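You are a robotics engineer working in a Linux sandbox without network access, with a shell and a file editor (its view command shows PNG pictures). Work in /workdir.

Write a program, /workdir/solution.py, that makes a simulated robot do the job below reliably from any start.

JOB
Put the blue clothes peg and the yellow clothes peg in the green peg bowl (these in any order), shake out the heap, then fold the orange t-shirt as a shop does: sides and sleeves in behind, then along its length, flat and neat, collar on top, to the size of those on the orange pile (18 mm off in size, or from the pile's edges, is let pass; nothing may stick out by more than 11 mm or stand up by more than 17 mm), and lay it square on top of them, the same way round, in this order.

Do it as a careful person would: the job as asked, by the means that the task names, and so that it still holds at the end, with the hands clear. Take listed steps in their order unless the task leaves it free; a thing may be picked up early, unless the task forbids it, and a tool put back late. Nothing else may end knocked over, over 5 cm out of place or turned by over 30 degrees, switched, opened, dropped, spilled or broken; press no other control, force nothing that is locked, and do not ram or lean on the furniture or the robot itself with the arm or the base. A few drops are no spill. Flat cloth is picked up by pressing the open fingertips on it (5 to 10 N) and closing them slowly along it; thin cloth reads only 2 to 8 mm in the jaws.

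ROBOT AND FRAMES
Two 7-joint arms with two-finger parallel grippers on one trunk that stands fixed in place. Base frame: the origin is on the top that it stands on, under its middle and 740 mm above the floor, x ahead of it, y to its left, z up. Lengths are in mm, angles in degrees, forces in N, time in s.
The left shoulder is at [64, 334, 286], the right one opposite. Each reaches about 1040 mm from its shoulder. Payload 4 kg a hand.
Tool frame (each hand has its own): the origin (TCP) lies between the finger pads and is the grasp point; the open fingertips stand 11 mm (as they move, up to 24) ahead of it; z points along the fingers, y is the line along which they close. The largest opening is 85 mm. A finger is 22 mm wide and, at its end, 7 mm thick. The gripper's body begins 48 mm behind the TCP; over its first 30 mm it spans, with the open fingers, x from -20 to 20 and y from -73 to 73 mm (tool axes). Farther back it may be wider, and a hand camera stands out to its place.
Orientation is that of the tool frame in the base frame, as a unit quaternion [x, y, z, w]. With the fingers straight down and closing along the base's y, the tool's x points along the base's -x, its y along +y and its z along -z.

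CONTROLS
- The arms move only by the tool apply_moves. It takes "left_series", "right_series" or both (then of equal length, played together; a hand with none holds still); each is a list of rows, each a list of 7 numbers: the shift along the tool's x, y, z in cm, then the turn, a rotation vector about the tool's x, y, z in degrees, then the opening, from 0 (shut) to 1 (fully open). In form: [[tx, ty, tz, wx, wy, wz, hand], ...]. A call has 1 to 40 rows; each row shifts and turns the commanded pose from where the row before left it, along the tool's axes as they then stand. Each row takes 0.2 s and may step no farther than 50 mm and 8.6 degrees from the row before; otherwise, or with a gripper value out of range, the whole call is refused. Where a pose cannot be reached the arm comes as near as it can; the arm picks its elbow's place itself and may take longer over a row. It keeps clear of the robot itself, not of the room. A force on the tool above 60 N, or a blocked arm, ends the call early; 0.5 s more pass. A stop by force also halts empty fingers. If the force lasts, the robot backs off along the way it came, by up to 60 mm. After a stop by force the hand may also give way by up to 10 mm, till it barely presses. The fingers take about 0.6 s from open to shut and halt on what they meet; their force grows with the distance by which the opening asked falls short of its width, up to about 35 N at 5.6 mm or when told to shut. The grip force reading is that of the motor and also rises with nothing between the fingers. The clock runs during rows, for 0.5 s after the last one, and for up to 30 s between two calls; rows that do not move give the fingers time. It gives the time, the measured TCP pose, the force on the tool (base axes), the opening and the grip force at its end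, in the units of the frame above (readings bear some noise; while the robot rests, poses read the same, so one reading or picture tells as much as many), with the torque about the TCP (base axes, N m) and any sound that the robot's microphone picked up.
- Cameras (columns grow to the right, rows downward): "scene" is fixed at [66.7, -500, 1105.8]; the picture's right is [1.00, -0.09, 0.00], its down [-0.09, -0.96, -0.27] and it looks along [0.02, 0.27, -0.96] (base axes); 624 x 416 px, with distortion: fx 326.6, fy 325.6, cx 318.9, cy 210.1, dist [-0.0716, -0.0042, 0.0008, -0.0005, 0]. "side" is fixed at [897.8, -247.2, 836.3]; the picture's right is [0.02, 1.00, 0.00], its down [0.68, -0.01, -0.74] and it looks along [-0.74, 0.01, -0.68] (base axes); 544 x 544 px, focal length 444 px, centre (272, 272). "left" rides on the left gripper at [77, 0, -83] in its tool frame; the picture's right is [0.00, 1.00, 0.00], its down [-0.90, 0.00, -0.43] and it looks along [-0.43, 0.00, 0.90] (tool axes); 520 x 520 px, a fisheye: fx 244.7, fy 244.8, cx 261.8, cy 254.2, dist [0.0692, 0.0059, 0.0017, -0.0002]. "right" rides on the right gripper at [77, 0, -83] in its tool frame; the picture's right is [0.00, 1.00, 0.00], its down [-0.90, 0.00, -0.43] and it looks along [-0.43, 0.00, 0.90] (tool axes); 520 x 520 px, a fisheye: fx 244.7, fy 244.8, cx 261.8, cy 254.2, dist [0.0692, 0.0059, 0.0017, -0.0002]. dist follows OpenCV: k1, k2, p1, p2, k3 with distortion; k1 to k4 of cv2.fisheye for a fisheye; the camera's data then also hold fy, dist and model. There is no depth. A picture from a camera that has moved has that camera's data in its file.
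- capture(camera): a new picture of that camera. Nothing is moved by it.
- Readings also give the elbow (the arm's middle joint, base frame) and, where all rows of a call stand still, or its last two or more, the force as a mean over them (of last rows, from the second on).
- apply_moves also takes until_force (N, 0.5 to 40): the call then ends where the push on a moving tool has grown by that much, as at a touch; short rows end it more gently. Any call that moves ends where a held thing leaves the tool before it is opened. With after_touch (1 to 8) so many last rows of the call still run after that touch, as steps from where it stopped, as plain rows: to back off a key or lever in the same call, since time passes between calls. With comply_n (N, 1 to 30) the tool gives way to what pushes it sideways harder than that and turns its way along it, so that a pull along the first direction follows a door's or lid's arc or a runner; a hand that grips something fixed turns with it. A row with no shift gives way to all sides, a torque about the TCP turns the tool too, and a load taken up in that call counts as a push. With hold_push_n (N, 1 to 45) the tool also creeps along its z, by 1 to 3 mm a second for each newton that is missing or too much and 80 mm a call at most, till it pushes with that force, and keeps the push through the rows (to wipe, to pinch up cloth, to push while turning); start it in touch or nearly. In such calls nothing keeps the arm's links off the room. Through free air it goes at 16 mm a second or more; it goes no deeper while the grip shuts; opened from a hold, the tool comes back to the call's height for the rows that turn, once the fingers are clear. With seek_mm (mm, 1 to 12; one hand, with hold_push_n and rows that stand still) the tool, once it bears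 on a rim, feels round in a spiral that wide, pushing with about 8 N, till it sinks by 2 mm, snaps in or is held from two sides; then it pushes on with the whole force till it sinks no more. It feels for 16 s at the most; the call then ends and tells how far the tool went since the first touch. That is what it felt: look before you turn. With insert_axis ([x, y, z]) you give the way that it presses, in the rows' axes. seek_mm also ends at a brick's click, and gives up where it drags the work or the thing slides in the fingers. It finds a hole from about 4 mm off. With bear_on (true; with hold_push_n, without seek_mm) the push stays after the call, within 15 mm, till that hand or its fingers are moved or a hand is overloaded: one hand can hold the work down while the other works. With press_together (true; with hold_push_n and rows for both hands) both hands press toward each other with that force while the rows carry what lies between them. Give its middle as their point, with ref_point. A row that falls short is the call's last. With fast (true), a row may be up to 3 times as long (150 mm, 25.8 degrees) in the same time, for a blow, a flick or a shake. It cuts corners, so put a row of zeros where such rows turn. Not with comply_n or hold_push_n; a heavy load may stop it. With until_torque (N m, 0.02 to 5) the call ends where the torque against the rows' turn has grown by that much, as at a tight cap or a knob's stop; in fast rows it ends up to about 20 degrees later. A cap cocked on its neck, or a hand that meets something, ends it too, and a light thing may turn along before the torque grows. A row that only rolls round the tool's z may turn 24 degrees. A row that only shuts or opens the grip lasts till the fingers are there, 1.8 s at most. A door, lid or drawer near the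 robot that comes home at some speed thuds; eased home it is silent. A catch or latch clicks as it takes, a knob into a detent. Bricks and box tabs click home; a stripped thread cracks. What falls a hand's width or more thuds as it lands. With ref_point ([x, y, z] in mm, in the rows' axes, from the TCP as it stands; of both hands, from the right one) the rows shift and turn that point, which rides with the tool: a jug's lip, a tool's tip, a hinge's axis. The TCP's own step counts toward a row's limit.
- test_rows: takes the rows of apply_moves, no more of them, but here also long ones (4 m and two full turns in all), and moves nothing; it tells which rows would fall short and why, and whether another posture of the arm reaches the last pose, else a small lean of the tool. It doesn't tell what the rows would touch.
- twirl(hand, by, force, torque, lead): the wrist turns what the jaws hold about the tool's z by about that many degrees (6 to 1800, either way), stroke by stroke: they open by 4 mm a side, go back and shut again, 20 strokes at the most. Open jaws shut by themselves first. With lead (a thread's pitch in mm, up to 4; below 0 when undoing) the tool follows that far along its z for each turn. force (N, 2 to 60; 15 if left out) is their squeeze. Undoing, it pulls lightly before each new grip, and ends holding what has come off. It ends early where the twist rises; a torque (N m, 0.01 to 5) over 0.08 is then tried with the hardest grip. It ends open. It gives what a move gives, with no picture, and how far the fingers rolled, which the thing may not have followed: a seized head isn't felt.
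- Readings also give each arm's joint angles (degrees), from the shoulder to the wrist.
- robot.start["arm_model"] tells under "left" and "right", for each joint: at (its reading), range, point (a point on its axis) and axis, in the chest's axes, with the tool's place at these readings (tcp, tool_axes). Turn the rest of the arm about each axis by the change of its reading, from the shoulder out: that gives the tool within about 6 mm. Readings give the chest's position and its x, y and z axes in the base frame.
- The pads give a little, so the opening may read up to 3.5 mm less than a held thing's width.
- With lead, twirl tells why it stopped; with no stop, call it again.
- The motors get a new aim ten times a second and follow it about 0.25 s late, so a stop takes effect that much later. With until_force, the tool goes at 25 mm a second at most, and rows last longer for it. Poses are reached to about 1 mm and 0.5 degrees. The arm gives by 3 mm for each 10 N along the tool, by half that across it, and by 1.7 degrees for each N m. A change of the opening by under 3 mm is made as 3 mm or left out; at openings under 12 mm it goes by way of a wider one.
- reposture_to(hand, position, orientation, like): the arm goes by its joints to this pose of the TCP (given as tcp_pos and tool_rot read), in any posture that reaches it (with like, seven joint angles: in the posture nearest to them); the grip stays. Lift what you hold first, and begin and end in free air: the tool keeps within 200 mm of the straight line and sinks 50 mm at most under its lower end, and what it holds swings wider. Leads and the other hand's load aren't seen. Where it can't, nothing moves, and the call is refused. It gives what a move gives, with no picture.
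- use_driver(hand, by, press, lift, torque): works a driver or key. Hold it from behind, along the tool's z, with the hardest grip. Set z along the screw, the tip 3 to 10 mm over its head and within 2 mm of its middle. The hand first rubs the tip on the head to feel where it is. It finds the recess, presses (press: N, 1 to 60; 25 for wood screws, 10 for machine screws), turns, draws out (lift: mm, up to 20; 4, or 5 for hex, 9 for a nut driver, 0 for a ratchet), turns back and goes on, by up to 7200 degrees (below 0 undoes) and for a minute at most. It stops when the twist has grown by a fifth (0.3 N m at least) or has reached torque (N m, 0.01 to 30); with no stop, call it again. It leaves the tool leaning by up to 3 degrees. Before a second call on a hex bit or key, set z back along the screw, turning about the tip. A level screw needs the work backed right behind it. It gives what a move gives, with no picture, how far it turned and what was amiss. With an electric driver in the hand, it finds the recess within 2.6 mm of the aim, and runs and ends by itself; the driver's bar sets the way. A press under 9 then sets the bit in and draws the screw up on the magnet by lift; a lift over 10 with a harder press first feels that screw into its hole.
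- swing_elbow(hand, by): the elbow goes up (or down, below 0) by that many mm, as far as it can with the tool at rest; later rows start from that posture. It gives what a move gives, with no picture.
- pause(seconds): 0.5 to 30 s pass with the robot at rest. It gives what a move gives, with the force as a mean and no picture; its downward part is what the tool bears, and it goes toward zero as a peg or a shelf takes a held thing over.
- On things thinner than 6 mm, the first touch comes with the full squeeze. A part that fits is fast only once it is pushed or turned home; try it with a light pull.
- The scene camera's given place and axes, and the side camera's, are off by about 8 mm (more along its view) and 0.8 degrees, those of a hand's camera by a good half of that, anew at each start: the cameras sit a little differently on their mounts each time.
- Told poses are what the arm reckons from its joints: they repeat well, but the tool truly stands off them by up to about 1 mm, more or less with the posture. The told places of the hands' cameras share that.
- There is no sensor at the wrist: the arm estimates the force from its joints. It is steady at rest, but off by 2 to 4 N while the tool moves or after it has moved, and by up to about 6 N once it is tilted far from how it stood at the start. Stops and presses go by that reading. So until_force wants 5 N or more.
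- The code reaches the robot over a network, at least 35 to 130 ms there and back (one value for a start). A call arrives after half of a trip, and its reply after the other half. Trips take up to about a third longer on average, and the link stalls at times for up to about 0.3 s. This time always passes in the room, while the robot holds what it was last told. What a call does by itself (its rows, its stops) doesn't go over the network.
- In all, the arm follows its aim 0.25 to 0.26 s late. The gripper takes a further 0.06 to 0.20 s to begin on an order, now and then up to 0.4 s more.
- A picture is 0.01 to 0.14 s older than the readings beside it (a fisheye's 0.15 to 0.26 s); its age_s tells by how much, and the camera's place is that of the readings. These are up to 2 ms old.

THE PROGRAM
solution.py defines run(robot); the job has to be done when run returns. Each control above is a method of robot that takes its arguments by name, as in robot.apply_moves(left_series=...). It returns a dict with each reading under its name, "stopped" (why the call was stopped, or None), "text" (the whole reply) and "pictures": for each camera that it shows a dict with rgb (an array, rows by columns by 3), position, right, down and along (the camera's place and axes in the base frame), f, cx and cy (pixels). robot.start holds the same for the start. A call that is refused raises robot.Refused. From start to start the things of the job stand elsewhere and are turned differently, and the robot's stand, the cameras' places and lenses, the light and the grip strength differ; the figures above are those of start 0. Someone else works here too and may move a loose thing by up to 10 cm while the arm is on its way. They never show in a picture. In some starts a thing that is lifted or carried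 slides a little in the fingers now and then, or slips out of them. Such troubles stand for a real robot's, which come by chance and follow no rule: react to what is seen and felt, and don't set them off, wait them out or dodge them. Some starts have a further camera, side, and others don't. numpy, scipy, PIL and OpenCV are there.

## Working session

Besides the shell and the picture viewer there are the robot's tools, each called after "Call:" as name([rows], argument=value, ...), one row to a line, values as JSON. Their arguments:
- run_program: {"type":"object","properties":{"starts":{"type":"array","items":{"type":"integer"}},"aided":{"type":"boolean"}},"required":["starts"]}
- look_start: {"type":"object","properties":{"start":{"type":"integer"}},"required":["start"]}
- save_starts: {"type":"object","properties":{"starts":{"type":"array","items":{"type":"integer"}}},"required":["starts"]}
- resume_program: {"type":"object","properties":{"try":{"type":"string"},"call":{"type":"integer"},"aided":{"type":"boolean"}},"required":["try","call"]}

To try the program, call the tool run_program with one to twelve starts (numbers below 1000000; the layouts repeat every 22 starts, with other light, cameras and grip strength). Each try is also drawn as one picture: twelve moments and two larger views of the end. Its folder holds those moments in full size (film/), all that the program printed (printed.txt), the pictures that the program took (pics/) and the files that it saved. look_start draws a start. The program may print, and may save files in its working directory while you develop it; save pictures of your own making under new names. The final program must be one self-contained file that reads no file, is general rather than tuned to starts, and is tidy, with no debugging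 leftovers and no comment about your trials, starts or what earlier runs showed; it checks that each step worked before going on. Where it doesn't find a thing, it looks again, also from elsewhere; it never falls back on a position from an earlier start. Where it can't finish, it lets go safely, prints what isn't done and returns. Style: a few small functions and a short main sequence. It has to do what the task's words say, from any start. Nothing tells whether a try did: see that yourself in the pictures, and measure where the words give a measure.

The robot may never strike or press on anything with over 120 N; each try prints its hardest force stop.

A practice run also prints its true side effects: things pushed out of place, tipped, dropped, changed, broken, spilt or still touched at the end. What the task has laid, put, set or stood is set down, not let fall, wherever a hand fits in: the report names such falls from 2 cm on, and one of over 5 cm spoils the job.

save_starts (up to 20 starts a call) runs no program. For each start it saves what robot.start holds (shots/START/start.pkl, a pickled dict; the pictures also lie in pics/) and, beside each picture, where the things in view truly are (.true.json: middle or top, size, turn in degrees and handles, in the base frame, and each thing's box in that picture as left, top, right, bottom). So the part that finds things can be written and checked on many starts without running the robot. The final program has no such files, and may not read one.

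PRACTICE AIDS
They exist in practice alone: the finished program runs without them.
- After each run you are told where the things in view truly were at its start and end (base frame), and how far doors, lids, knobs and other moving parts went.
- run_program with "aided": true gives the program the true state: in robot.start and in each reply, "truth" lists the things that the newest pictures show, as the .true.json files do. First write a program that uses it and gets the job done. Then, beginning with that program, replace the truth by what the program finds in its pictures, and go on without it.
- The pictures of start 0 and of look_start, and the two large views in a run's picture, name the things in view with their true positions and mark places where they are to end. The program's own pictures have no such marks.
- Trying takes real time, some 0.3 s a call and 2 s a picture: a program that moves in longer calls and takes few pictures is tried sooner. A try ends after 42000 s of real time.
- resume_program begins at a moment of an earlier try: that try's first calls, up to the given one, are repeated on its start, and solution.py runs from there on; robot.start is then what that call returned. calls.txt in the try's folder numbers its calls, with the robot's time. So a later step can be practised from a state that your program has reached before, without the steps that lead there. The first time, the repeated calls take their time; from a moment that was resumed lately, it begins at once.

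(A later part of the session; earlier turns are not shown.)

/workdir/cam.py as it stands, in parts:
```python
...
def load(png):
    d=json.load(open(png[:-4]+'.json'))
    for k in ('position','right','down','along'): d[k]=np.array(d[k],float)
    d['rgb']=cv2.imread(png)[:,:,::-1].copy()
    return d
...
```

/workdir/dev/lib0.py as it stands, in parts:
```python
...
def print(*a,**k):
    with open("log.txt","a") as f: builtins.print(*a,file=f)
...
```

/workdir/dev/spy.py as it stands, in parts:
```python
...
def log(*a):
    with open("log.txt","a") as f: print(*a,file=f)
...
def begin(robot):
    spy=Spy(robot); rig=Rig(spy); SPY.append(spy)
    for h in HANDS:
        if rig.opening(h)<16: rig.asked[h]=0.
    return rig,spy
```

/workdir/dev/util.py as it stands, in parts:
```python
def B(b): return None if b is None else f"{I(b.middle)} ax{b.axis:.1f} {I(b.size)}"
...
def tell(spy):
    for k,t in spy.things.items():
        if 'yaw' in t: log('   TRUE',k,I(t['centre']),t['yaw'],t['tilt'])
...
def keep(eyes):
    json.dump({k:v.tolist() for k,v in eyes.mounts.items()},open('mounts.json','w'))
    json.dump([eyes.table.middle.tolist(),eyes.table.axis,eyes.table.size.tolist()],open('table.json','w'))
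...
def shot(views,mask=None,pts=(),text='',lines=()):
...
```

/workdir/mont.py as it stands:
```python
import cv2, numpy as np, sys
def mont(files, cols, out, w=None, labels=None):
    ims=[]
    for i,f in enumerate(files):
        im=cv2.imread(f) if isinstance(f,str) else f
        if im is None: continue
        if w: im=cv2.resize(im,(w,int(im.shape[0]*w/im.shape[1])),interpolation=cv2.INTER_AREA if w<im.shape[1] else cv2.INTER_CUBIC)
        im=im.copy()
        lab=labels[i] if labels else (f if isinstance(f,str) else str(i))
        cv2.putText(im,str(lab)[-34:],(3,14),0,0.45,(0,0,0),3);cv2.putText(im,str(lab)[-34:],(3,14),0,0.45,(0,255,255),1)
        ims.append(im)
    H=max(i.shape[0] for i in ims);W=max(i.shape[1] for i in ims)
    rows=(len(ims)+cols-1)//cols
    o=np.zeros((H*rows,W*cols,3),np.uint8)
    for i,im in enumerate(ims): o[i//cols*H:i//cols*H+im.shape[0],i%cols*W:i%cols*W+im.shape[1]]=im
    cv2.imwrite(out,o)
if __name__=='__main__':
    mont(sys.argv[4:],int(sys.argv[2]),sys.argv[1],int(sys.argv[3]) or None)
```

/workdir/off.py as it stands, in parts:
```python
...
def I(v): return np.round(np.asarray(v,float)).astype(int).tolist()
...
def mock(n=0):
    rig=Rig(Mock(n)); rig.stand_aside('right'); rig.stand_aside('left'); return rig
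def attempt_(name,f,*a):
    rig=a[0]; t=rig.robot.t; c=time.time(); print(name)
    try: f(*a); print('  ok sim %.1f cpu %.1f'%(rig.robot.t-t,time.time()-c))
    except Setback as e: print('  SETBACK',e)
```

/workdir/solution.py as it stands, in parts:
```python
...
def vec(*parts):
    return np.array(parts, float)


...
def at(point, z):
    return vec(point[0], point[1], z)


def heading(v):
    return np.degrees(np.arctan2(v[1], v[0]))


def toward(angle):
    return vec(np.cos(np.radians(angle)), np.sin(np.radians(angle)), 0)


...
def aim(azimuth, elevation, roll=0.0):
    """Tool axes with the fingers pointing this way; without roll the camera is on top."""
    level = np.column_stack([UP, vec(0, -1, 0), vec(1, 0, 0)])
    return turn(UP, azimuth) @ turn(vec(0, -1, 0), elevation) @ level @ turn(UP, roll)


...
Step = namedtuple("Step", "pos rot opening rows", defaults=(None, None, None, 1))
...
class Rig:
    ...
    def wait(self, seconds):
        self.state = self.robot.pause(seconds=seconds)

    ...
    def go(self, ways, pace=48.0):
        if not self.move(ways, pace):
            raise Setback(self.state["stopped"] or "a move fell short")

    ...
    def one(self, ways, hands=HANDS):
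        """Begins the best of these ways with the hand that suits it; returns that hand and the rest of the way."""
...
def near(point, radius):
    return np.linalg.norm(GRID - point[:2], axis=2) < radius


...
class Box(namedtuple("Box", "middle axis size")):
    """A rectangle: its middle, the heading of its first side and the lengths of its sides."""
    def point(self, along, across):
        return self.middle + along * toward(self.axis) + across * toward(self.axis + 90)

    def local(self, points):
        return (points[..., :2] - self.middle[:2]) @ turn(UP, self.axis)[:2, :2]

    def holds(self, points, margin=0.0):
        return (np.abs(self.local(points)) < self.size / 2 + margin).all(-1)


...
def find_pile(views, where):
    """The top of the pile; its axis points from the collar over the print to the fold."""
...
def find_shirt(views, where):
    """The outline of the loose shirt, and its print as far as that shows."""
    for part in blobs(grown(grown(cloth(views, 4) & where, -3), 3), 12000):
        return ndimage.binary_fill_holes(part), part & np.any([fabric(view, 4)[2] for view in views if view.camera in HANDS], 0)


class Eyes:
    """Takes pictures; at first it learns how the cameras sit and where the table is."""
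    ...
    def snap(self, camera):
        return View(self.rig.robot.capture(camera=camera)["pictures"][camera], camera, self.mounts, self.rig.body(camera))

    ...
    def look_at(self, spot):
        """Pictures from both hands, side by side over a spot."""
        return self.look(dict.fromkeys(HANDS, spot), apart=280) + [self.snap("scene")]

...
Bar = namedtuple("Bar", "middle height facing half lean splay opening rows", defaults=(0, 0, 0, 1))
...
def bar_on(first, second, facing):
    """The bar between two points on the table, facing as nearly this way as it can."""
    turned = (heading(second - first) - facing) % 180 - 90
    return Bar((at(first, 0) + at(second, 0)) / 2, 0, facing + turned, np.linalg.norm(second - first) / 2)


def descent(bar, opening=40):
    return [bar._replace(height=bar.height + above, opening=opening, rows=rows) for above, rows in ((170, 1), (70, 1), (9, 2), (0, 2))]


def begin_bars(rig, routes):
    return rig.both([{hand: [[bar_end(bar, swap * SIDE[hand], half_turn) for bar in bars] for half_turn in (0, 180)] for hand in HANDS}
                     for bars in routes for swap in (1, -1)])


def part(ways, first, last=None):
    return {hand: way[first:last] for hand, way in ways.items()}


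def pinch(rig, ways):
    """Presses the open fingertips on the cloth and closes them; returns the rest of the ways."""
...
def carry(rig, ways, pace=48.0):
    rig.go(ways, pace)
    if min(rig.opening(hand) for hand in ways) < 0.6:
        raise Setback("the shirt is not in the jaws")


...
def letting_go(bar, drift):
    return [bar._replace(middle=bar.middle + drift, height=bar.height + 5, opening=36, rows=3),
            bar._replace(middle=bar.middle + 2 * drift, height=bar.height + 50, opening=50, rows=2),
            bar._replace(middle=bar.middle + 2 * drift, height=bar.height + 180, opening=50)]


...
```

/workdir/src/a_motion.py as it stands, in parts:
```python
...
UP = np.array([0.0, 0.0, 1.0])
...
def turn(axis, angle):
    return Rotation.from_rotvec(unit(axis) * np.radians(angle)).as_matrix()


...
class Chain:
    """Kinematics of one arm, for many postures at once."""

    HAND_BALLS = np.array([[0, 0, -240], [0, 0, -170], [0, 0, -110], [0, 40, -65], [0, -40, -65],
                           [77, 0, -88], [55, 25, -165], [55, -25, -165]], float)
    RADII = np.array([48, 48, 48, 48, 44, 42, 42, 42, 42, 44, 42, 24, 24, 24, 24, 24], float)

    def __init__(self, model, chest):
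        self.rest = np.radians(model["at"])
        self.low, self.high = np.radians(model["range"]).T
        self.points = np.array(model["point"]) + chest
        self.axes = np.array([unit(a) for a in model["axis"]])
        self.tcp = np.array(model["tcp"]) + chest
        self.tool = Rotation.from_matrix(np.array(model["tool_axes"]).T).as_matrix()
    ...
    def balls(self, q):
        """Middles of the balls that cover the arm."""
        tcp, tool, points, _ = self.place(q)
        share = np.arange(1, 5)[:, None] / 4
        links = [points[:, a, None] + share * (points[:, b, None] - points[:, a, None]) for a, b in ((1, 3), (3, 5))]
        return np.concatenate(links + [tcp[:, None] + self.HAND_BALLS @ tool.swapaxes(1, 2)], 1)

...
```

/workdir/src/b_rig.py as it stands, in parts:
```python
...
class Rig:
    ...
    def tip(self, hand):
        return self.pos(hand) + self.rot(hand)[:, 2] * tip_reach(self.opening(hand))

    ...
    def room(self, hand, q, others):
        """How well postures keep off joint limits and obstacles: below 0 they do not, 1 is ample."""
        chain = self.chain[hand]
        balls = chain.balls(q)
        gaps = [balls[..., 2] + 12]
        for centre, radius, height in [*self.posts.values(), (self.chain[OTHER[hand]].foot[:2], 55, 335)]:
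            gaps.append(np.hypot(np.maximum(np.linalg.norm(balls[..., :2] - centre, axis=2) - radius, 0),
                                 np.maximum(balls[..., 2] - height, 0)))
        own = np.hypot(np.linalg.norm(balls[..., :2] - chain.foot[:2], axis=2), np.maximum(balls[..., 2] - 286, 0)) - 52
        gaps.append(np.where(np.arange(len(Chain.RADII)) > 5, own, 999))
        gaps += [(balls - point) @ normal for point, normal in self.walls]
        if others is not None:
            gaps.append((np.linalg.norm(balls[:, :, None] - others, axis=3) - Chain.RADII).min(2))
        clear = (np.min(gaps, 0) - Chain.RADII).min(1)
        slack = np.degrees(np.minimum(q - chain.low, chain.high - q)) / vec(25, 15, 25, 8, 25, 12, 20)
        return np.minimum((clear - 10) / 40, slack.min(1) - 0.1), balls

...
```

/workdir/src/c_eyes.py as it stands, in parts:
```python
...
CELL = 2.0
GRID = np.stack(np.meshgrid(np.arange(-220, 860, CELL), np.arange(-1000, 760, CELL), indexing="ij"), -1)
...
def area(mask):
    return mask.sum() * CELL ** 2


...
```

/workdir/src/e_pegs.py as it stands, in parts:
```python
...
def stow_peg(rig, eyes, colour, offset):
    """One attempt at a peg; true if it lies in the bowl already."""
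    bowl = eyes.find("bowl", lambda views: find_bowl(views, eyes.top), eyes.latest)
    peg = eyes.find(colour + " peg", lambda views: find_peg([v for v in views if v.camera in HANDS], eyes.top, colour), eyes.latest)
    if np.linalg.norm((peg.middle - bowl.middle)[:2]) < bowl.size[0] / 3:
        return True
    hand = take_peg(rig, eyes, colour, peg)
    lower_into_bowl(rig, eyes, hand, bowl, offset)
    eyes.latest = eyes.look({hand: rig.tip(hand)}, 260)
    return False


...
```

```bash
cd /workdir && awk '/^MODEL=/{f=1} f' runs/035_start2/solution.py | sed -n '44,200p' | cut -c1-330; echo ------; awk '/^def run/{f=1} f' runs/021_start2/solution.py; echo -----; awk '/^def run/{f=1} f' runs/033_start2/solution.py
```

```text
def truth(spy): 
    t=spy.things['orange t-shirt']; return np.array(t['own_corners']),vec(*t['neck'])
def upright(close,lean=None,tilt=0):
    """fingers down, closing along heading `close`; the wrist leans toward heading `lean`"""
    R=aim(close+90,-90)
    return R if not tilt else turn(toward(lean+90),tilt)@R
def xpinch(rig,targets,opening=50,push=7):
    ch={}
    for h,(p,Rs) in targets.items():
        ch[h]=[[Step(at(p,90)-R[:,2]*tip_reach(opening),R,opening),Step(at(p,3+11*abs(R[2,0]))-R[:,2]*tip_reach(opening))] for R in Rs]
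    w=rig.ready(ch); rig.move({h:v[1:] for h,v in w.items()})
    rig.move({h:[Step(rows=3),Step(opening=0,rows=8),Step(rows=2)] for h in w},hold_push_n=push)
def view(rig,hand,p,z=380):
    a=heading(vec(*p[:2],0)-rig.chain[hand].foot)
    rig.ready({hand:[[Step(at(p,z)+toward(a)*80,aim(a,-80),85)]]})
    return rig.look(hand)
def tip(p,z,R,o=0): return at(p,z)-R[:,2]*tip_reach(o)
def views(rig):
    rig.move({'left':[Step(vec(330,-30,380),aim(-70,-85),85)],'right':[Step(vec(400,-300,380),aim(30,-85),85)]})
    rig.look('side');rig.look('left');rig.look('right')
def qpinch(rig,P,Rs,o=40,z=-0.5):
    rig.move({h:[Step(tip(P[h],60,Rs[h],o),Rs[h],o),Step(tip(P[h],z+9,Rs[h],o)),Step(tip(P[h],z,Rs[h],o),rows=2),Step(rows=1),Step(tip(P[h],z,Rs[h],0),opening=0,rows=4),Step(rows=1)] for h in P})
def pair(c,z,az,half,tilt=0,o=0):
    """hands on the fold line; az = direction in which the fold leads"""
    out={}
    for h in HANDS:
        R=turn(toward(az+90),tilt)@aim(az+90,-90)
        out[h]=Step(tip(vec(*c,0)+SIDE[h]*half*toward(az+90),z,R,o),R,o)
    return out
def ways(*ps): return {h:[p[h] for p in ps] for h in HANDS}
def looks(rig): rig.look('side');rig.look('left');rig.look('right')
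def tuck(rig,P,Rs,s,H=175,o=40,rows=1):
    z=0.5
    rig.move({h:[Step(tip(P[h],60,Rs[h],o),Rs[h],o),Step(tip(P[h],z+9,Rs[h],o)),Step(tip(P[h],z,Rs[h],o),rows=2)] for h in P})
    rig.move({h:[Step(tip(P[h],z+1,Rs[h],0),opening=0,rows=rows)] for h in P})
    rig.move({h:[Step(tip(vec(*P[h])+(s*(H-10),SIDE[h]*2),H,Rs[h])),Step(tip(vec(*P[h])+(0,SIDE[h]*2),25,Rs[h])),Step(tip(vec(*P[h])+(-s*12,SIDE[h]*2),7,Rs[h]),rows=2)] for h in HANDS},pace=40)
    rig.move({h:[Step(tip(vec(*P[h])+(-s*20,0),14,Rs[h]),opening=36,rows=2),Step(tip(vec(*P[h])+(-s*25,0),60,Rs[h]),rows=2)] for h in HANDS})
def ppinch(rig,P,Rs,o=36,z=0.5,push=None):
    zz={h:z+11*abs(Rs[h][2,0]) for h in P}
    rig.move({h:[Step(tip(P[h],z+60,Rs[h],o),Rs[h],o),Step(tip(P[h],zz[h]+9,Rs[h],o)),Step(tip(P[h],zz[h],Rs[h],o),rows=2)] for h in P})
    if push: rig.move({h:[Step(rows=1),Step(opening=0)] for h in P},hold_push_n=push)
    else: rig.move({h:[Step(tip(P[h],zz[h]+1,Rs[h],0),opening=0),Step(rows=2)] for h in P})
def over(rig,P,Q,R0,R1,zend=14,flat=0.9,pace=40):
    W={}
    for h in P:
        p,q=vec(*P[h],0),vec(*Q[h],0); r=np.linalg.norm(q-p)/2
        spin=Rotation.from_matrix(R0[h].T@R1[h]).as_rotvec(); W[h]=[]
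        for a in (45,90,135,180):
            R=R0[h]@Rotation.from_rotvec(spin*a/180).as_matrix(); c,s=toward(a)[:2]
            W[h].append(Step(tip((p+q)/2+(p-q)/2*c,flat*r*s+zend*a/180,R),R))
    rig.move(W,pace=pace)
    W={}
    for h in P:
        q=vec(*Q[h],0); d=unit(q-vec(*P[h],0))
        W[h]=[Step(tip(q+d*14,zend+4,R1[h]),opening=30,rows=3),Step(tip(q+d*35,zend+15,R1[h]),rows=2),Step(tip(q+d*45,zend+70,R1[h]),rows=2)]
    rig.move(W)
def bar(c,z,az,half,tilt=0,o=0,rows=1):
    return (c,z,az,half,tilt,o,rows)
def barway(bars,side,roll):
    out=[]
    for c,z,az,half,tilt,o,rows in bars:
        R=turn(toward(az+90),tilt)@turn(toward(az),-side*SPLAY)@aim(az+90,-90,roll)
        out.append(Step(tip(vec(*c,0)+side*half*toward(az+90),z,R,o),R,o,rows))
    return out
def both(rig,bars):
    best=None
    for s in (1,-1):
        ch={h:[barway(bars,s*SIDE[h],r) for r in ((0,180) if not SPLAY else (0 if s*SIDE[h]>0 else 180,))] for h in HANDS}
        a=rig.plan('left',ch['left']); b=rig.plan('right',ch['right'],a.track)
        if best is None or min(a.room,b.room)>best[0]: best=(min(a.room,b.room),{'left':a,'right':b})
    if best[0]<-.5: raise Setback('no room')
    for h,p in best[1].items(): rig.enter(h,p)
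    return {h:p.way for h,p in best[1].items()}
def barpinch(rig,c,az,H,rest,o=40,z=1,push=None,tilt=0):
    B=[bar(c,z+70,az,H,tilt,o),bar(c,z+11,az,H,tilt,o),bar(c,z,az,H,tilt,o,2),bar(c,z+1,az,H,tilt)]
    w=both(rig,B+rest)
    rig.move({h:w[h][1:3] for h in w})
    if push: rig.move({h:[Step(rows=1),Step(opening=0)] for h in w},hold_push_n=push)
    else: rig.move({h:w[h][3:4]+[Step(rows=2)] for h in w})
    return {h:w[h][4:] for h in w}
def play(rig,w,a,b=None,**k): rig.move({h:w[h][a:b] for h in w},**k)
def pose(rig,bars,splay,pace=40):
    global SPLAY
    SPLAY=splay
    rig.move({'left':barway(bars,1,0),'right':barway(bars,-1,180)},pace=pace)
def run(robot):
    rig,spy=begin(robot)
    az=-93;H=65;S=20
    pose(rig,[bar((358,-128),90,az,H)],S)
    pose(rig,[bar((370,-110),250,-85,H),bar((340,50),310,-40,H,5),bar((235,219),290,1,H,20)],S);looks(rig)
    pose(rig,[bar((228,219),265,1,H,20),bar((385,221),125,1,H,20)],S,30)
    pose(rig,[bar((428,222),85,1,H,20),bar((446,222),68,1,H,20)],4,30)
    pose(rig,[bar((452,222),70,1,H,20,36,2),bar((470,222),120,1,H,15,40,3),bar((370,222),300,1,H,5,60,3)],4);looks(rig)
------
def run(robot):
    rig,spy=begin(robot)
    tuck(rig,{'left':(466,66),'right':(437,-335)},{'left':aim(-90,-90),'right':aim(90,-90)},-1)
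    tuck(rig,{'left':(280,70),'right':(251,-335)},{'left':aim(-90,-90),'right':turn(vec(0,1,0),12)@aim(90,-90)},1,rows=2)
-----
def run(robot):
    rig,spy=begin(robot)
    az=-93;H=64;d=toward(az)[:2]
    c=vec(358,-128)
    w=barpinch(rig,c,az,H,[bar(c,250,az,H),bar((330,50),310,-45,H,5),bar((225,219),290,1,H,20),bar((425,222),85,1,H,20),bar((443,222),68,1,H,20),bar((449,222),70,1,H,20,36,2),bar((470,222),120,1,H,15,40,3),bar((370,222),300,1,H,5,60,3)],o=50,z=1)
    play(rig,w,0,1,pace=40);looks(rig);play(rig,w,1,3,pace=40);looks(rig);play(rig,w,3,5,pace=30);play(rig,w,5);looks(rig)
```

```bash
cd /workdir && ls runs/035_start2 runs/035_start2/film; tail -8 runs/035_start2/log.txt | cut -c1-250; tail -12 runs/040_start3/log.txt | cut -c1-250; cat shots/3/pics/*scene.true.json | head -c 5000
```

```text
runs/035_start2:
calls.txt
caps.jsonl
film
film.png
log.txt
pics
printed.txt
solution.py
texts.txt

runs/035_start2/film:
00_219s.png
01_219s.png
02_232s.png
03_232s.png
04_232s.png
05_232s.png
06_245s.png
07_245s.png
08_245s.png
09_245s.png
10_250s.png
11_250s.png
      T [[253,156,55],[251,288,57],[269,241,64],[262,221,65]] neck [216,224,28] open 0.23 top 149.0 C[[390,120],[392,324],[206,321],[202,125]]
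7 [246|113] apply   L[453,289,90] o4.3 F[-2,2,2] q[15,42,21,94,-19,68,-78] R[455,155,91] o6.5 F[-1,-1,2] q[27,79,-79,40,-125,-96,23]
      T [[269,147,63],[268,293,72],[313,241,68],[305,220,73]] neck [249,224,55] open 0.27 top 99.0 C[[452,118],[454,324],[250,328],[248,112]]
8 [250|124] apply   L[371,288,319] o60.1 F[1,0,1] q[25,4,24,101,-6,80,-91] R[374,155,318] o60.5 F[0,-1,1] q[31,55,-80,48,-128,-103,8]
      T [[268,147,62],[267,293,71],[312,241,68],[304,220,72]] neck [249,224,55] open 0.28 top 98.0 C[[460,114],[451,328],[249,328],[246,112]]
9 [250|125] captu side 
10 [250|125] captu left 
11 [250|126] captu right 
148 [259|1123] apply   L[178,151,214] o49.9 F[0,1,0] q[90,-8,30,132,5,55,-63] R[514,150,214] o49.6 F[0,1,-1] q[37,60,-41,34,34,93,-58]
      T [[522,177,12],[178,174,4],[159,-193,8],[515,-169,1]] neck [332,-268,3] open 0.89 top 31.0 C[[538,-225],[522,177],[176,172],[123,-218]]
   plan left room 1.00 way [] of 1 cpu 0.01
   plan right room 1.00 way [] of 1 cpu 0.01
149 [263|1125] repos   R[283,-233,400] o49.6 F[0,0,0] q[19,-12,-3,100,0,89,1]
150 [264|1126] apply   R[283,-233,399] o49.6 F[0,0,0] q[19,-12,-3,100,-1,88,2]
151 [268|1128] repos   L[288,126,400] o49.9 F[1,2,-1] q[41,-8,-1,97,0,82,0]
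152 [269|1129] apply   L[287,126,400] o49.9 F[1,1,-1] q[41,-8,-1,97,0,82,0]
153 [270|1129] pause  
154 [270|1130] captu left 
155 [270|1131] captu right 
156 [270|1131] captu scene 
{"time_s": 0.0, "things": [{"name": "blue clothes peg", "centre": [390.0, 4.0, 20.0], "size": [72.0, 18.0, 15.0], "yaw": 75.0, "tilt": 0, "foot_top_z": [12.0, 27.0], "box": [408, 160, 423, 179]}, {"name": "green peg bowl", "centre": [271.0, 10.0, 32.0], "size": [110.0, 110.0, 41.0], "yaw": 87.0, "tilt": 0, "foot_top_z": [12.0, 53.0], "box": [371, 138, 402, 169]}, {"name": "yellow clothes peg", "centre": [469.0, 14.0, 20.0], "size": [72.0, 18.0, 15.0], "yaw": 67.0, "tilt": 0, "foot_top_z": [12.0, 27.0], "box": [428, 166, 445, 184]}, {"name": "orange t-shirt", "centre": [88.0, -721.0, 35.0], "corners": [[169.0, -820.0, 3.0], [111.0, -609.0, 11.0], [0.0, -633.0, 2.0], [38.0, -799.0, 12.0]], "top_z": 131.0, "own_corners": [[162.0, -751.0, 2.0], [83.0, -745.0, 2.0], [103.0, -621.0, 1.0], [122.0, -809.0, 3.0]], "lies_open": 0.18, "neck": [15.0, -643.0, 2.0], "box": [227, 295, 282, 369]}, {"name": "folded orange t-shirt", "centre": [346.0, -186.0, 43.0], "size": [215.0, 244.0, 21.0], "yaw": 88.0, "tilt": 0, "foot_top_z": [33.0, 53.0], "box": [347, 176, 426, 245]}, {"name": "shirt board", "centre": [344.0, -119.0, 6.0], "size": [380.0, 300.0, 12.0], "yaw": 87.0, "tilt": 0, "foot_top_z": [0.0, 12.0], "box": [333, 132, 448, 255]}, {"name": "folded orange t-shirt", "centre": [340.0, -192.0, 22.0], "size": [215.0, 244.0, 21.0], "yaw": 86.0, "tilt": 0, "foot_top_z": [12.0, 33.0], "box": [343, 178, 366, 220]}]}
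```

View /workdir/runs/035_start2/film.png

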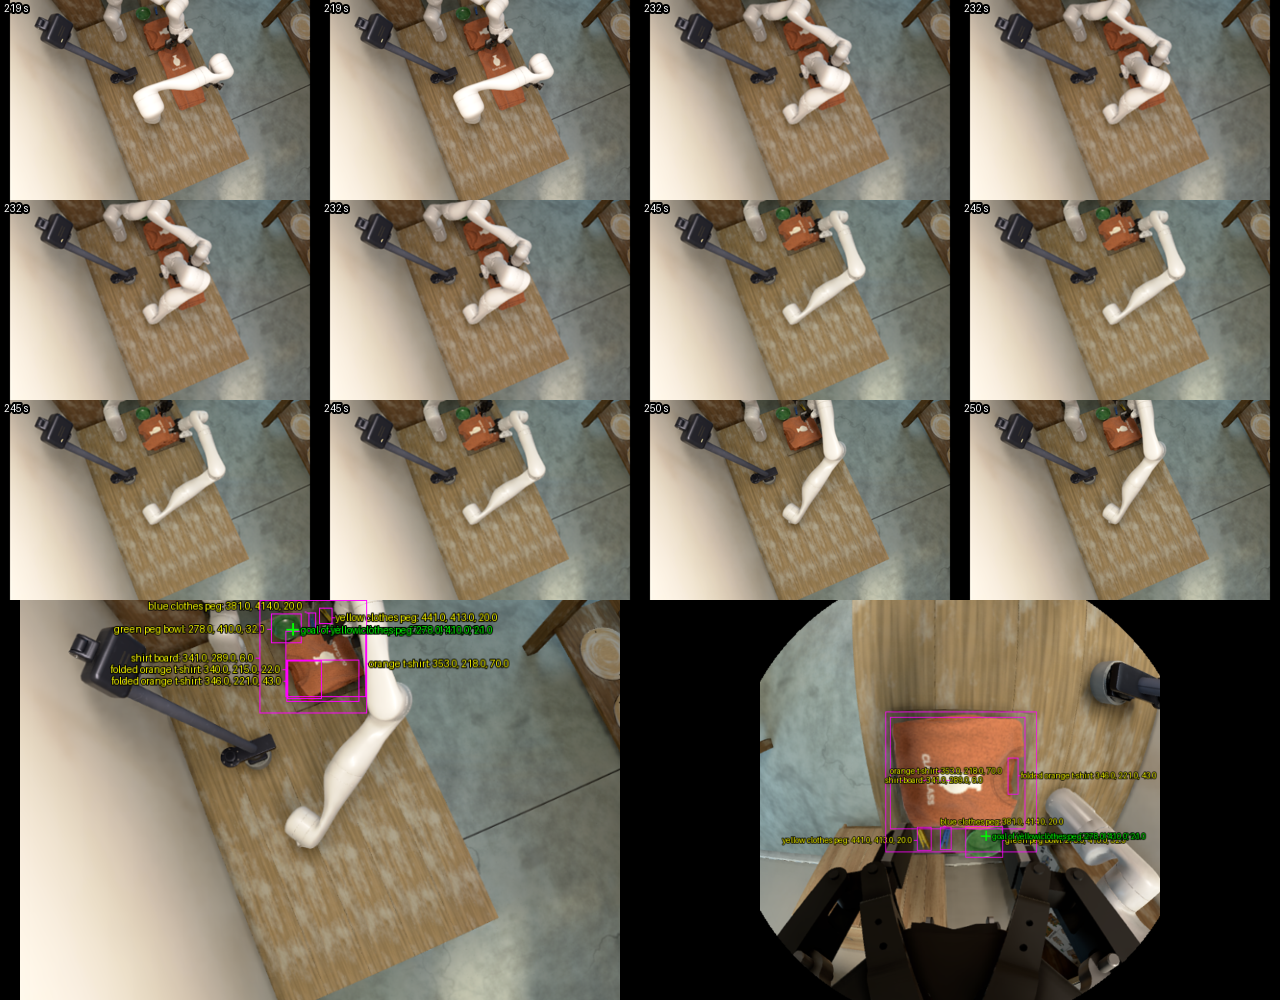

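```bash
cd /workdir && python3 - <<'E'
import re
p='src/a_motion.py'; s=open(p).read()
s=s.replace("[77, 0, -88], [55, 25, -165], [55, -25, -165]], float)","[77, 0, -88], [55, 25, -165], [55, -25, -165], [0, 0, 0]], float)")
s=s.replace("44, 42, 24, 24, 24, 24, 24], float)","44, 42, 24, 24, 24, 24, 24, 24], float)")
open(p,'w').write(s)
p='src/b_rig.py'; s=open(p).read()
s=s.replace("        gaps = [balls[..., 2] + 12]\n","        gaps = [balls[..., 2] + np.where(np.arange(len(Chain.RADII)) < 16, 12, 99)]\n")
open(p,'w').write(s)
p='src/e_pegs.py'; s=open(p).read()
s=s.replace("rig.tip(hand)}, 260)","rig.tip(hand)}, height=260)")
open(p,'w').write(s)
E
cat > t4.py <<'E'
from off import *
def ends(mask):
    cells=GRID[mask]; out=[]
    for axis in range(0,360,3):
        along,across=(cells@turn(UP,axis)[:2,:2]).T
        end=across[along<along.min()+110]
        w=np.ptp(end); out.append((len(end)*CELL**2/110/max(w,342),axis,w,np.ptp(along)))
    return max(out)
for f in sorted(glob.glob('runs/040*/m*.npz')):
    d=np.load(f); m=d['mask']; print(f,d['text'],'fill %.2f axis %d w %.0f len %.0f'%ends(m),'area %.0f'%(area(m)/1000))
E
./py t4.py
```

```text
runs/040_start0/m01.npz heap open 0.18 top 131 fill 0.59 axis 60 w 254 len 197 area 34
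runs/040_start0/m02.npz T 402 open 0.32 top 52 fill 0.88 axis 195 w 426 len 169 area 56
runs/040_start0/m03.npz T 510 open 0.41 top 59 fill 0.82 axis 189 w 542 len 220 area 73
runs/040_start0/m04.npz D open 0.52 top 34 fill 0.86 axis 3 w 558 len 278 area 93
runs/040_start0/m05.npz S open 0.38 top 40 fill 0.85 axis 357 w 437 len 299 area 66
runs/040_start1/m01.npz heap open 0.18 top 131 fill 0.53 axis 201 w 228 len 172 area 30
runs/040_start1/m02.npz T 400 open 0.33 top 58 fill 0.82 axis 351 w 431 len 201 area 59
runs/040_start1/m03.npz T 509 open 0.39 top 37 fill 0.75 axis 24 w 365 len 264 area 69
runs/040_start1/m04.npz D open 0.65 top 37 fill 0.81 axis 0 w 558 len 320 area 117
runs/040_start1/m05.npz S open 0.61 top 34 fill 0.95 axis 183 w 348 len 311 area 111
runs/040_start2/m01.npz heap open 0.18 top 131 fill 0.55 axis 219 w 234 len 173 area 30
runs/040_start2/m02.npz T 474 open 0.36 top 48 fill 0.76 axis 0 w 500 len 174 area 60
runs/040_start2/m03.npz D open 0.44 top 48 fill 0.86 axis 357 w 533 len 253 area 76
runs/040_start2/m04.npz S open 0.52 top 58 fill 0.81 axis 357 w 449 len 342 area 95
runs/040_start2/m05.npz H open 0.69 top 38 fill 0.84 axis 180 w 454 len 342 area 127
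runs/040_start3/m01.npz heap open 0.18 top 131 fill 0.56 axis 198 w 233 len 181 area 33
runs/040_start3/m02.npz T 400 open 0.3 top 50 fill 0.76 axis 342 w 390 len 202 area 53
runs/040_start3/m03.npz T 509 open 0.33 top 58 fill 0.75 axis 0 w 540 len 170 area 58
runs/040_start3/m04.npz D open 0.66 top 27 fill 0.80 axis 192 w 358 len 370 area 119
runs/040_start3/m05.npz S open 0.71 top 37 fill 0.95 axis 183 w 346 len 362 area 130
runs/040_start3/m06.npz H open 0.89 top 31 fill 0.94 axis 270 w 356 len 454 area 163
runs/040_start4/m01.npz heap open 0.18 top 131 fill 0.56 axis 204 w 232 len 173 area 32
runs/040_start4/m02.npz T 409 open 0.37 top 55 fill 0.80 axis 345 w 433 len 231 area 64
runs/040_start4/m03.npz T 514 open 0.34 top 46 fill 0.74 axis 3 w 544 len 156 area 57
runs/040_start4/m04.npz D open 0.68 top 27 fill 0.81 axis 195 w 387 len 386 area 122
runs/040_start4/m05.npz S open 0.72 top 29 fill 0.95 axis 180 w 350 len 362 area 133
runs/040_start4/m06.npz H open 0.92 top 35 fill 0.94 axis 270 w 360 len 480 area 170
runs/040_start5/m01.npz heap open 0.18 top 131 fill 0.56 axis 198 w 235 len 195 area 34
runs/040_start5/m02.npz T 389 open 0.3 top 58 fill 0.81 axis 195 w 409 len 195 area 52
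runs/040_start5/m03.npz T 512 open 0.46 top 56 fill 0.85 axis 198 w 532 len 229 area 83
runs/040_start5/m04.npz D open 0.55 top 34 fill 0.80 axis 6 w 544 len 286 area 99
runs/040_start5/m05.npz S open 0.65 top 46 fill 0.97 axis 183 w 353 len 336 area 120
```

```bash
cd /workdir && python3 mont.py pics/t.png 2 900 runs/040_start3/v06.png runs/040_start4/v06.png $(ls runs/040_start3/pics/*right.png | tail -1) $(ls runs/040_start4/pics/*right.png | tail -1)
```

```text
(no output)
```

View /workdir/pics/t.png

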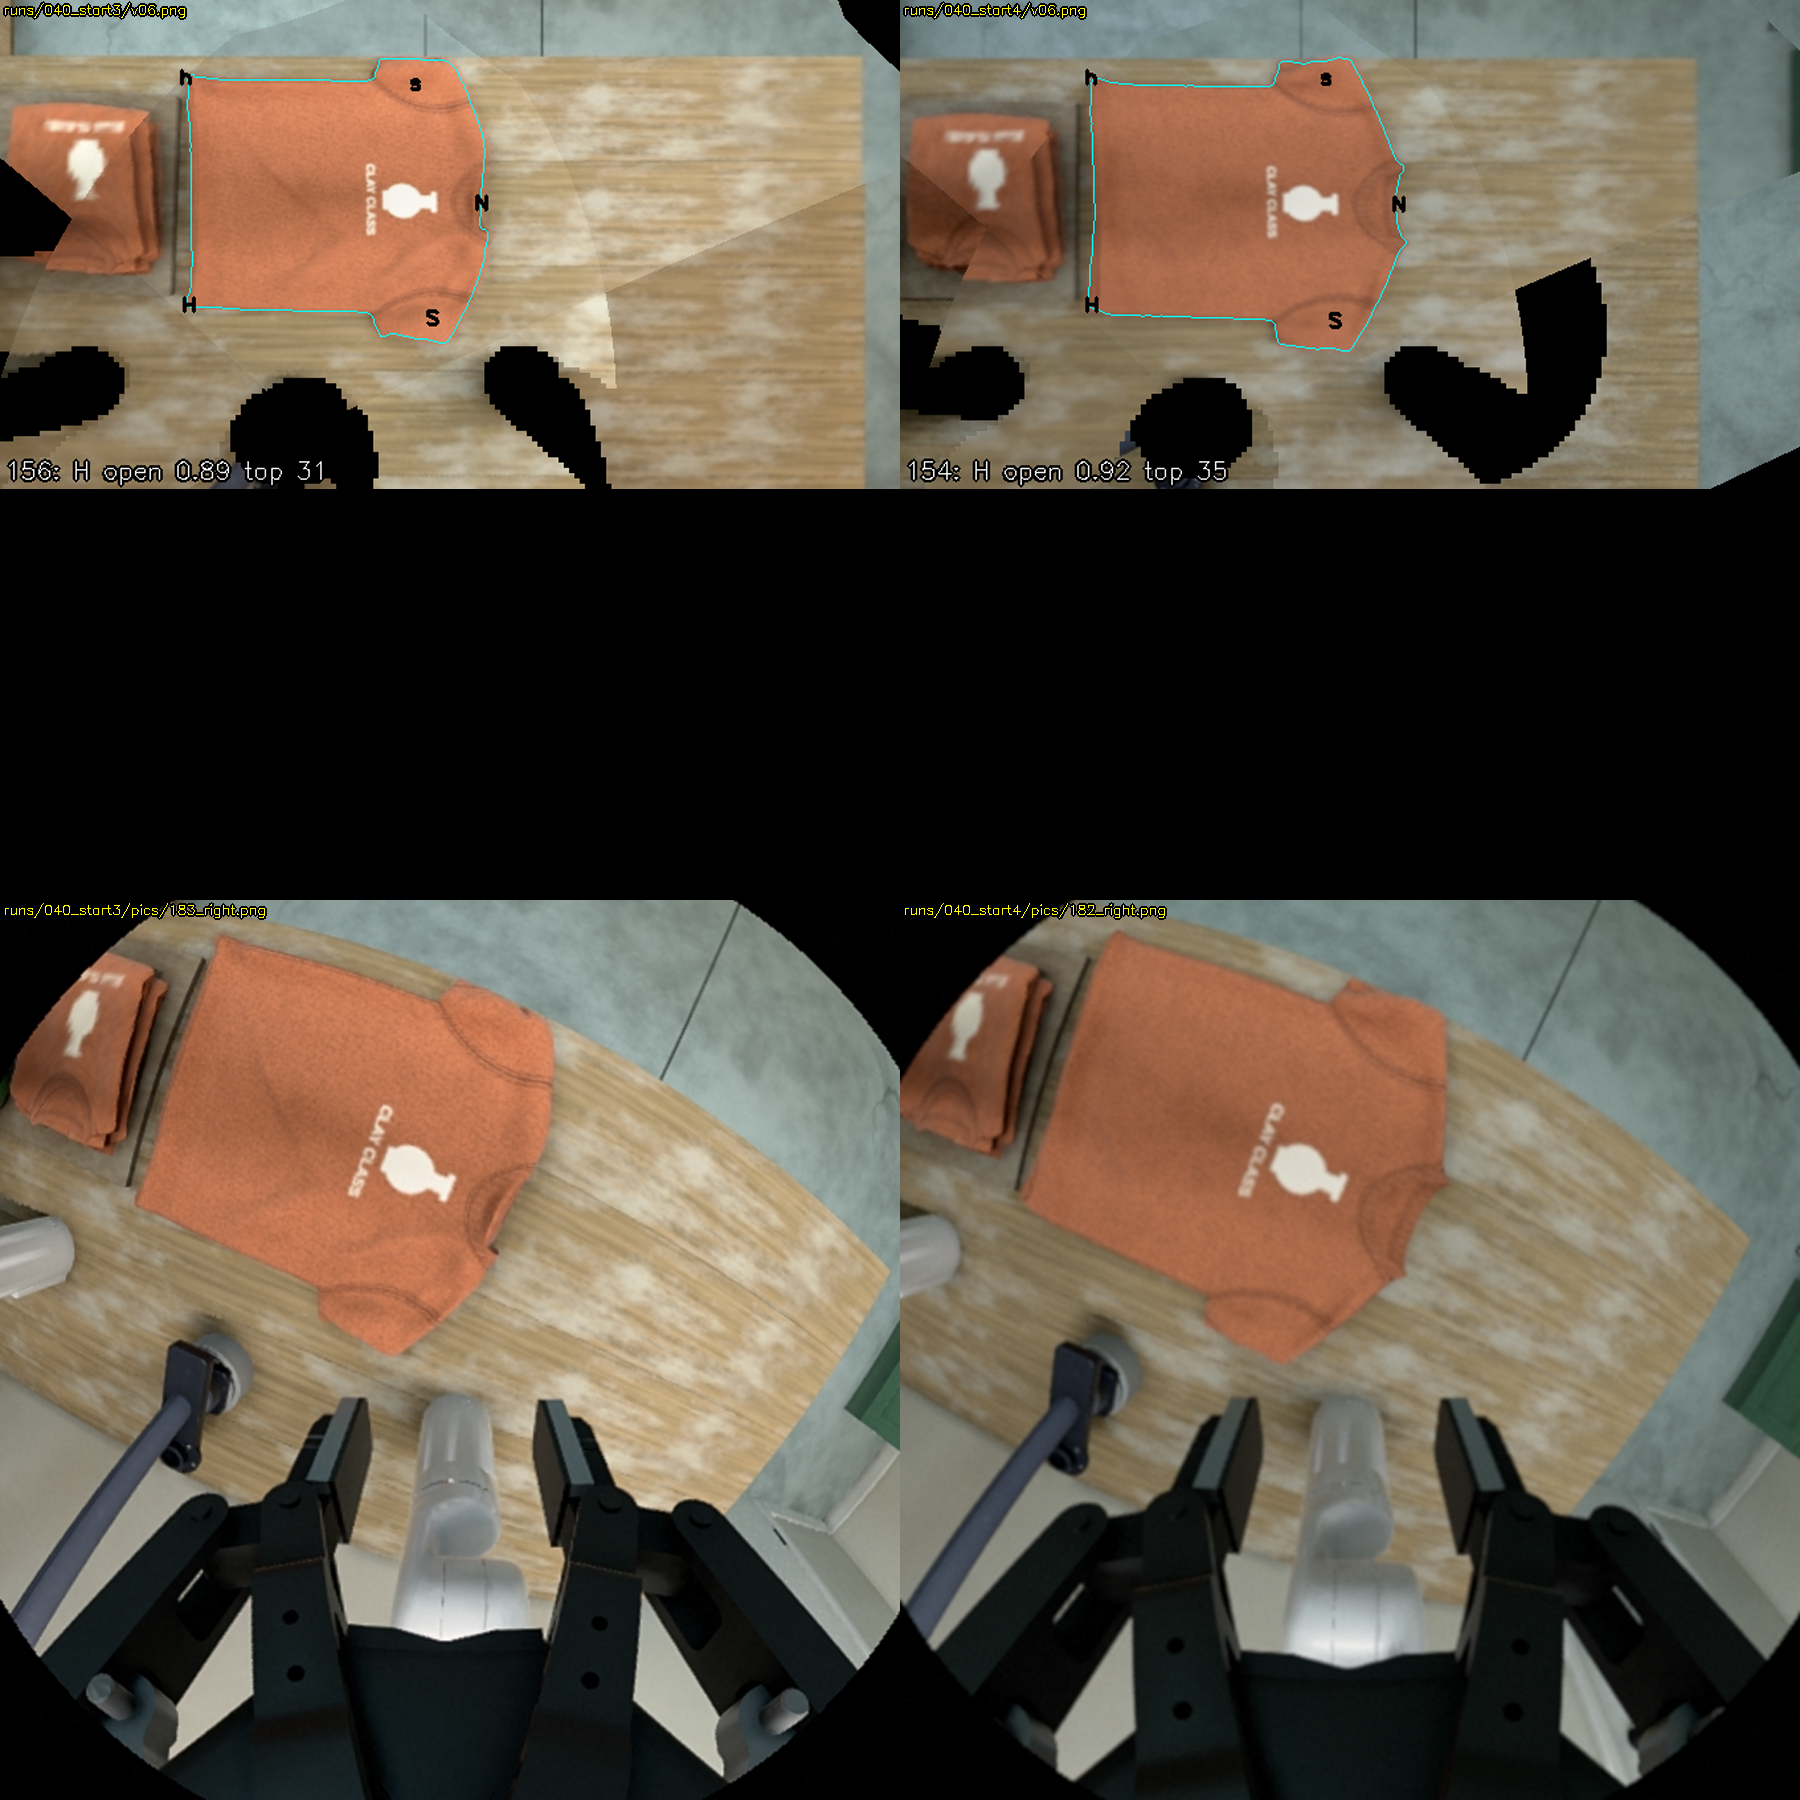

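```bash
cd /workdir && cat > mx.sh <<'E'
#!/bin/bash
# mx.sh eN [run whose calibration to embed]
cd /workdir; (cat src/*.py dev/spy.py dev/util.py; [ -n "$2" ] && echo "MOUNTS=$(cat runs/$2/mounts.json)" && echo "TABLE=$(cat runs/$2/table.json)"; cat dev/$1.py) > solution.py; python3 -m py_compile solution.py; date
E
cat >> dev/util.py <<'E'
def old_eyes(rig):
    e=Eyes.__new__(Eyes); e.rig=rig; e.mounts={k:np.array(v) for k,v in MOUNTS.items()}
    e.table=Box(np.array(TABLE[0]),TABLE[1],np.array(TABLE[2])); e.top=e.table.holds(GRID,10); keep(e); return e
def corners(b): return [b.point(i*b.size[0]/2,j*b.size[1]/2) for i,j in((1,1),(1,-1),(-1,-1),(-1,1))]
def profile(rig,eyes,p,hand='right',az=90,dist=300,z=170):
    rig.one([[Step(at(at(p,0)-dist*toward(az),z),aim(az,-48,180),85)],[Step(at(at(p,0)-dist*toward(az),z-70),aim(az,-25,0),85)]][1:],[hand]); rig.wait(.5); eyes.snap(hand)
E
cat > src/h_fold.py <<'E'


# ---------------------------------------------------------------- folding

def outline(mask, axis):
    """The box along the straight sides of the shirt's lower part, from the hem to the collar."""
    frame = Box(vec(0, 0, 0), axis, None)
    along, across = frame.local(GRID[mask]).T
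    marks = along.min() + np.arange(50, 260, 10)
    sides = np.array([np.percentile(across[np.abs(along - mark) < 5], [0, 100]) for mark in marks])
    slope, offset = np.polyfit(marks, sides.mean(1), 1)
    frame = Box(frame.point(0, offset), axis + np.degrees(slope), None)
    along, across = frame.local(GRID[mask]).T
    hem, collar = np.percentile(along[np.abs(across) < 80], [0.1, 99.9])
    return Box(frame.point((hem + collar) / 2, 0), frame.axis, vec(collar - hem, np.median(np.diff(sides))))


def tuck(rig, shirt, offset):
    """Lifts the shirt along a line so far from its middle and lets the side beyond it fall in behind."""
    out = toward(shirt.axis + 90 * np.sign(offset))
    grip = bar_on(shirt.point(28 - shirt.size[0] / 2, offset), shirt.point(shirt.size[0] / 2 - 42, offset), heading(out))
    held = grip._replace(half=grip.half + 2)
    down = held._replace(middle=held.middle + 12 * out, height=7, rows=2)
    route = [held._replace(middle=held.middle - 165 * out, height=175), held._replace(height=25), down]
    ways = pinch(rig, begin_bars(rig, [descent(grip) + route + letting_go(down, 8 * out)]))
    carry(rig, part(ways, 0, 3), 40)
    rig.go(part(ways, 3))


def lay_on_pile(rig, strip, pile):
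    """Lifts the strip across its middle, so that it hangs folded, and lays it on the pile, loose ends first."""
    grip = Bar(strip.point(0, 0), 0, strip.axis + 180, 65, 0, 4)
    top = pile.middle[2]

    def over(along, height, splay):
        return Bar(pile.point(along, 0), top + height, pile.axis, grip.half, 20, splay)

    swing = (pile.axis - grip.facing + 180) % 360 - 180
    route = [grip._replace(height=90, splay=20), grip._replace(height=260, splay=20),
             Bar((grip.middle + pile.middle) / 2, 310, grip.facing + swing / 2, grip.half, 5, 20),
             over(-118, 242, 20), over(-122, 217, 20), over(39, 77, 20), over(82, 37, 4), over(100, 20, 4)]
    ways = pinch(rig, begin_bars(rig, [descent(grip, 50) + route + letting_go(route[-1], 8 * toward(pile.axis))]))
    carry(rig, part(ways, 0, 4), 40)
    carry(rig, part(ways, 4, -3), 30)
    rig.go(part(ways, -3))
E
cat > dev/e16.py <<'E'
@guarded
def run(robot):
    rig,spy=begin(robot); eyes=old_eyes(rig)
    pile=find_pile(eyes.look_at((335,300)),near(vec(335,310),200))
    free=eyes.top&~pile.holds(GRID,15)
    def see(t):
        V=eyes.look_at((340,-65)); m,w=find_shirt(V,free); s=outline(m,-90); log('SHIRT',B(s),'print',I(s.local(GRID[w].mean(0)))); shot(V,m,[],t,[corners(s)]); return s
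    s=see('flat'); tuck(rig,s,93)
    s=see('one'); tuck(rig,s,s.size[1]/2-199)
    s=see('strip'); lay_on_pile(rig,s,pile)
    V=eyes.look_at(pile.middle); find_pile(V,near(pile.middle,250)); shot(V,None,[],'end'); tell(spy)
    profile(rig,eyes,pile.middle)
E
cat > t3.py <<'E'
from off import *
rig=mock()
for cx in (345,309,285):
    g=bar_on(vec(440,-190,0),vec(440,-470,0),0)
    attempt_('H',fling,rig,g,Bar(vec(cx,-215,0),500,90,g.half+20,40),[Bar(vec(cx,-215,0),440,90,g.half+20,40),Bar(vec(cx,150,0),12,90,g.half+20)],340)
    s=Box(vec(cx,-62,0),-90,vec(470,342))
    attempt_('tuck',tuck,rig,s,93); attempt_('tuck',tuck,rig,s,-93)
    attempt_('lay',lay_on_pile,rig,s,Box(vec(335,311,48),0,vec(230,205)))
E
./py t3.py; ./mx.sh e16 040_start4
```

```text
H
  ok sim 26.9 cpu 0.5
tuck
  ok sim 15.3 cpu 0.4
tuck
   right room 0.42 at leg 7.88 miss 0 alone 0.42 q[61, 26, 15, 141, 17, 31, -153] p[225, -249, 71] z[0, -38, -93]
  ok sim 18.1 cpu 0.7
lay
   right room -0.10 at leg 1.00 miss 0 alone 3.35 q[30, 36, -8, 101, 3, 47, -39] p[411, -62, 91] z[-7, 0, -100]
  ok sim 23.6 cpu 1.0
H
  ok sim 27.1 cpu 0.5
tuck
  ok sim 15.3 cpu 0.4
tuck
   right room 0.41 at leg 1.38 miss 0 alone 0.41 q[66, 28, 17, 141, 14, 31, -152] p[216, -246, 68] z[0, -40, -92]
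  ok sim 18.3 cpu 0.6
lay
   right room -0.10 at leg 1.00 miss 0 alone 3.35 q[33, 33, -8, 107, 3, 43, -42] p[375, -62, 91] z[-7, 0, -100]
  ok sim 23.6 cpu 1.0
H
  ok sim 27.3 cpu 0.5
tuck
  ok sim 15.3 cpu 0.4
tuck
   right room 0.31 at leg 8.25 miss 0 alone 0.31 q[68, 18, 12, 142, 9, 43, -153] p[165, -249, 108] z[-7, -40, -91]
  ok sim 18.3 cpu 0.6
lay
   right room -0.10 at leg 1.00 miss 0 alone 3.35 q[35, 31, -8, 110, 2, 41, -44] p[351, -62, 91] z[-7, 0, -100]
  ok sim 23.6 cpu 0.9
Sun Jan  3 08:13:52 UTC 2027
```

Call:
resume_program(try="040_start4", call=154, aided=true)

```text
start 4: the program ran to its end; ended at 304 s after 12 calls; force stops 0; side effects: pile board was pushed out of place; picture: runs/041_start4/film.png
truly, at the start (base frame, mm): blue clothes peg middle [375.0, 100.0, 20.0], turned 78.0 degrees; green peg bowl middle [255.0, 100.0, 32.0], turned 90.0 degrees; yellow clothes peg middle [438.0, 124.0, 20.0], turned -43.0 degrees; orange t-shirt middle [84.0, -629.0, 35.0], its own corners (two of the hem, then the upper outer ends) [[162.0, -648.0, 2.0], [83.0, -653.0, 2.0], [85.0, -528.0, 1.0], [130.0, -711.0, 3.0]], the middle of its top edge [1.0, -562.0, 2.0], 18% lying open; folded orange t-shirt middle [340.0, -92.0, 43.0], turned 91.0 degrees; folded orange t-shirt middle [335.0, -98.0, 22.0], turned 89.0 degrees; shirt board middle [335.0, -25.0, 6.0], turned 90.0 degrees
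truly, at the end (base frame, mm): blue clothes peg middle [376.0, 505.0, 20.0], turned 78.0 degrees; green peg bowl middle [256.0, 505.0, 32.0], turned 90.0 degrees; yellow clothes peg middle [439.0, 528.0, 20.0], turned -43.0 degrees; orange t-shirt middle [398.0, -13.0, 24.0], its own corners (two of the hem, then the upper outer ends) [[436.0, -29.0, 2.0], [535.0, -7.0, 16.0], [168.0, 7.0, 7.0], [362.0, -27.0, 1.0]], the middle of its top edge [364.0, 62.0, 3.0], 26% lying open; folded orange t-shirt middle [340.0, 313.0, 43.0], turned 91.0 degrees; folded orange t-shirt middle [335.0, 306.0, 22.0], turned 88.0 degrees
```

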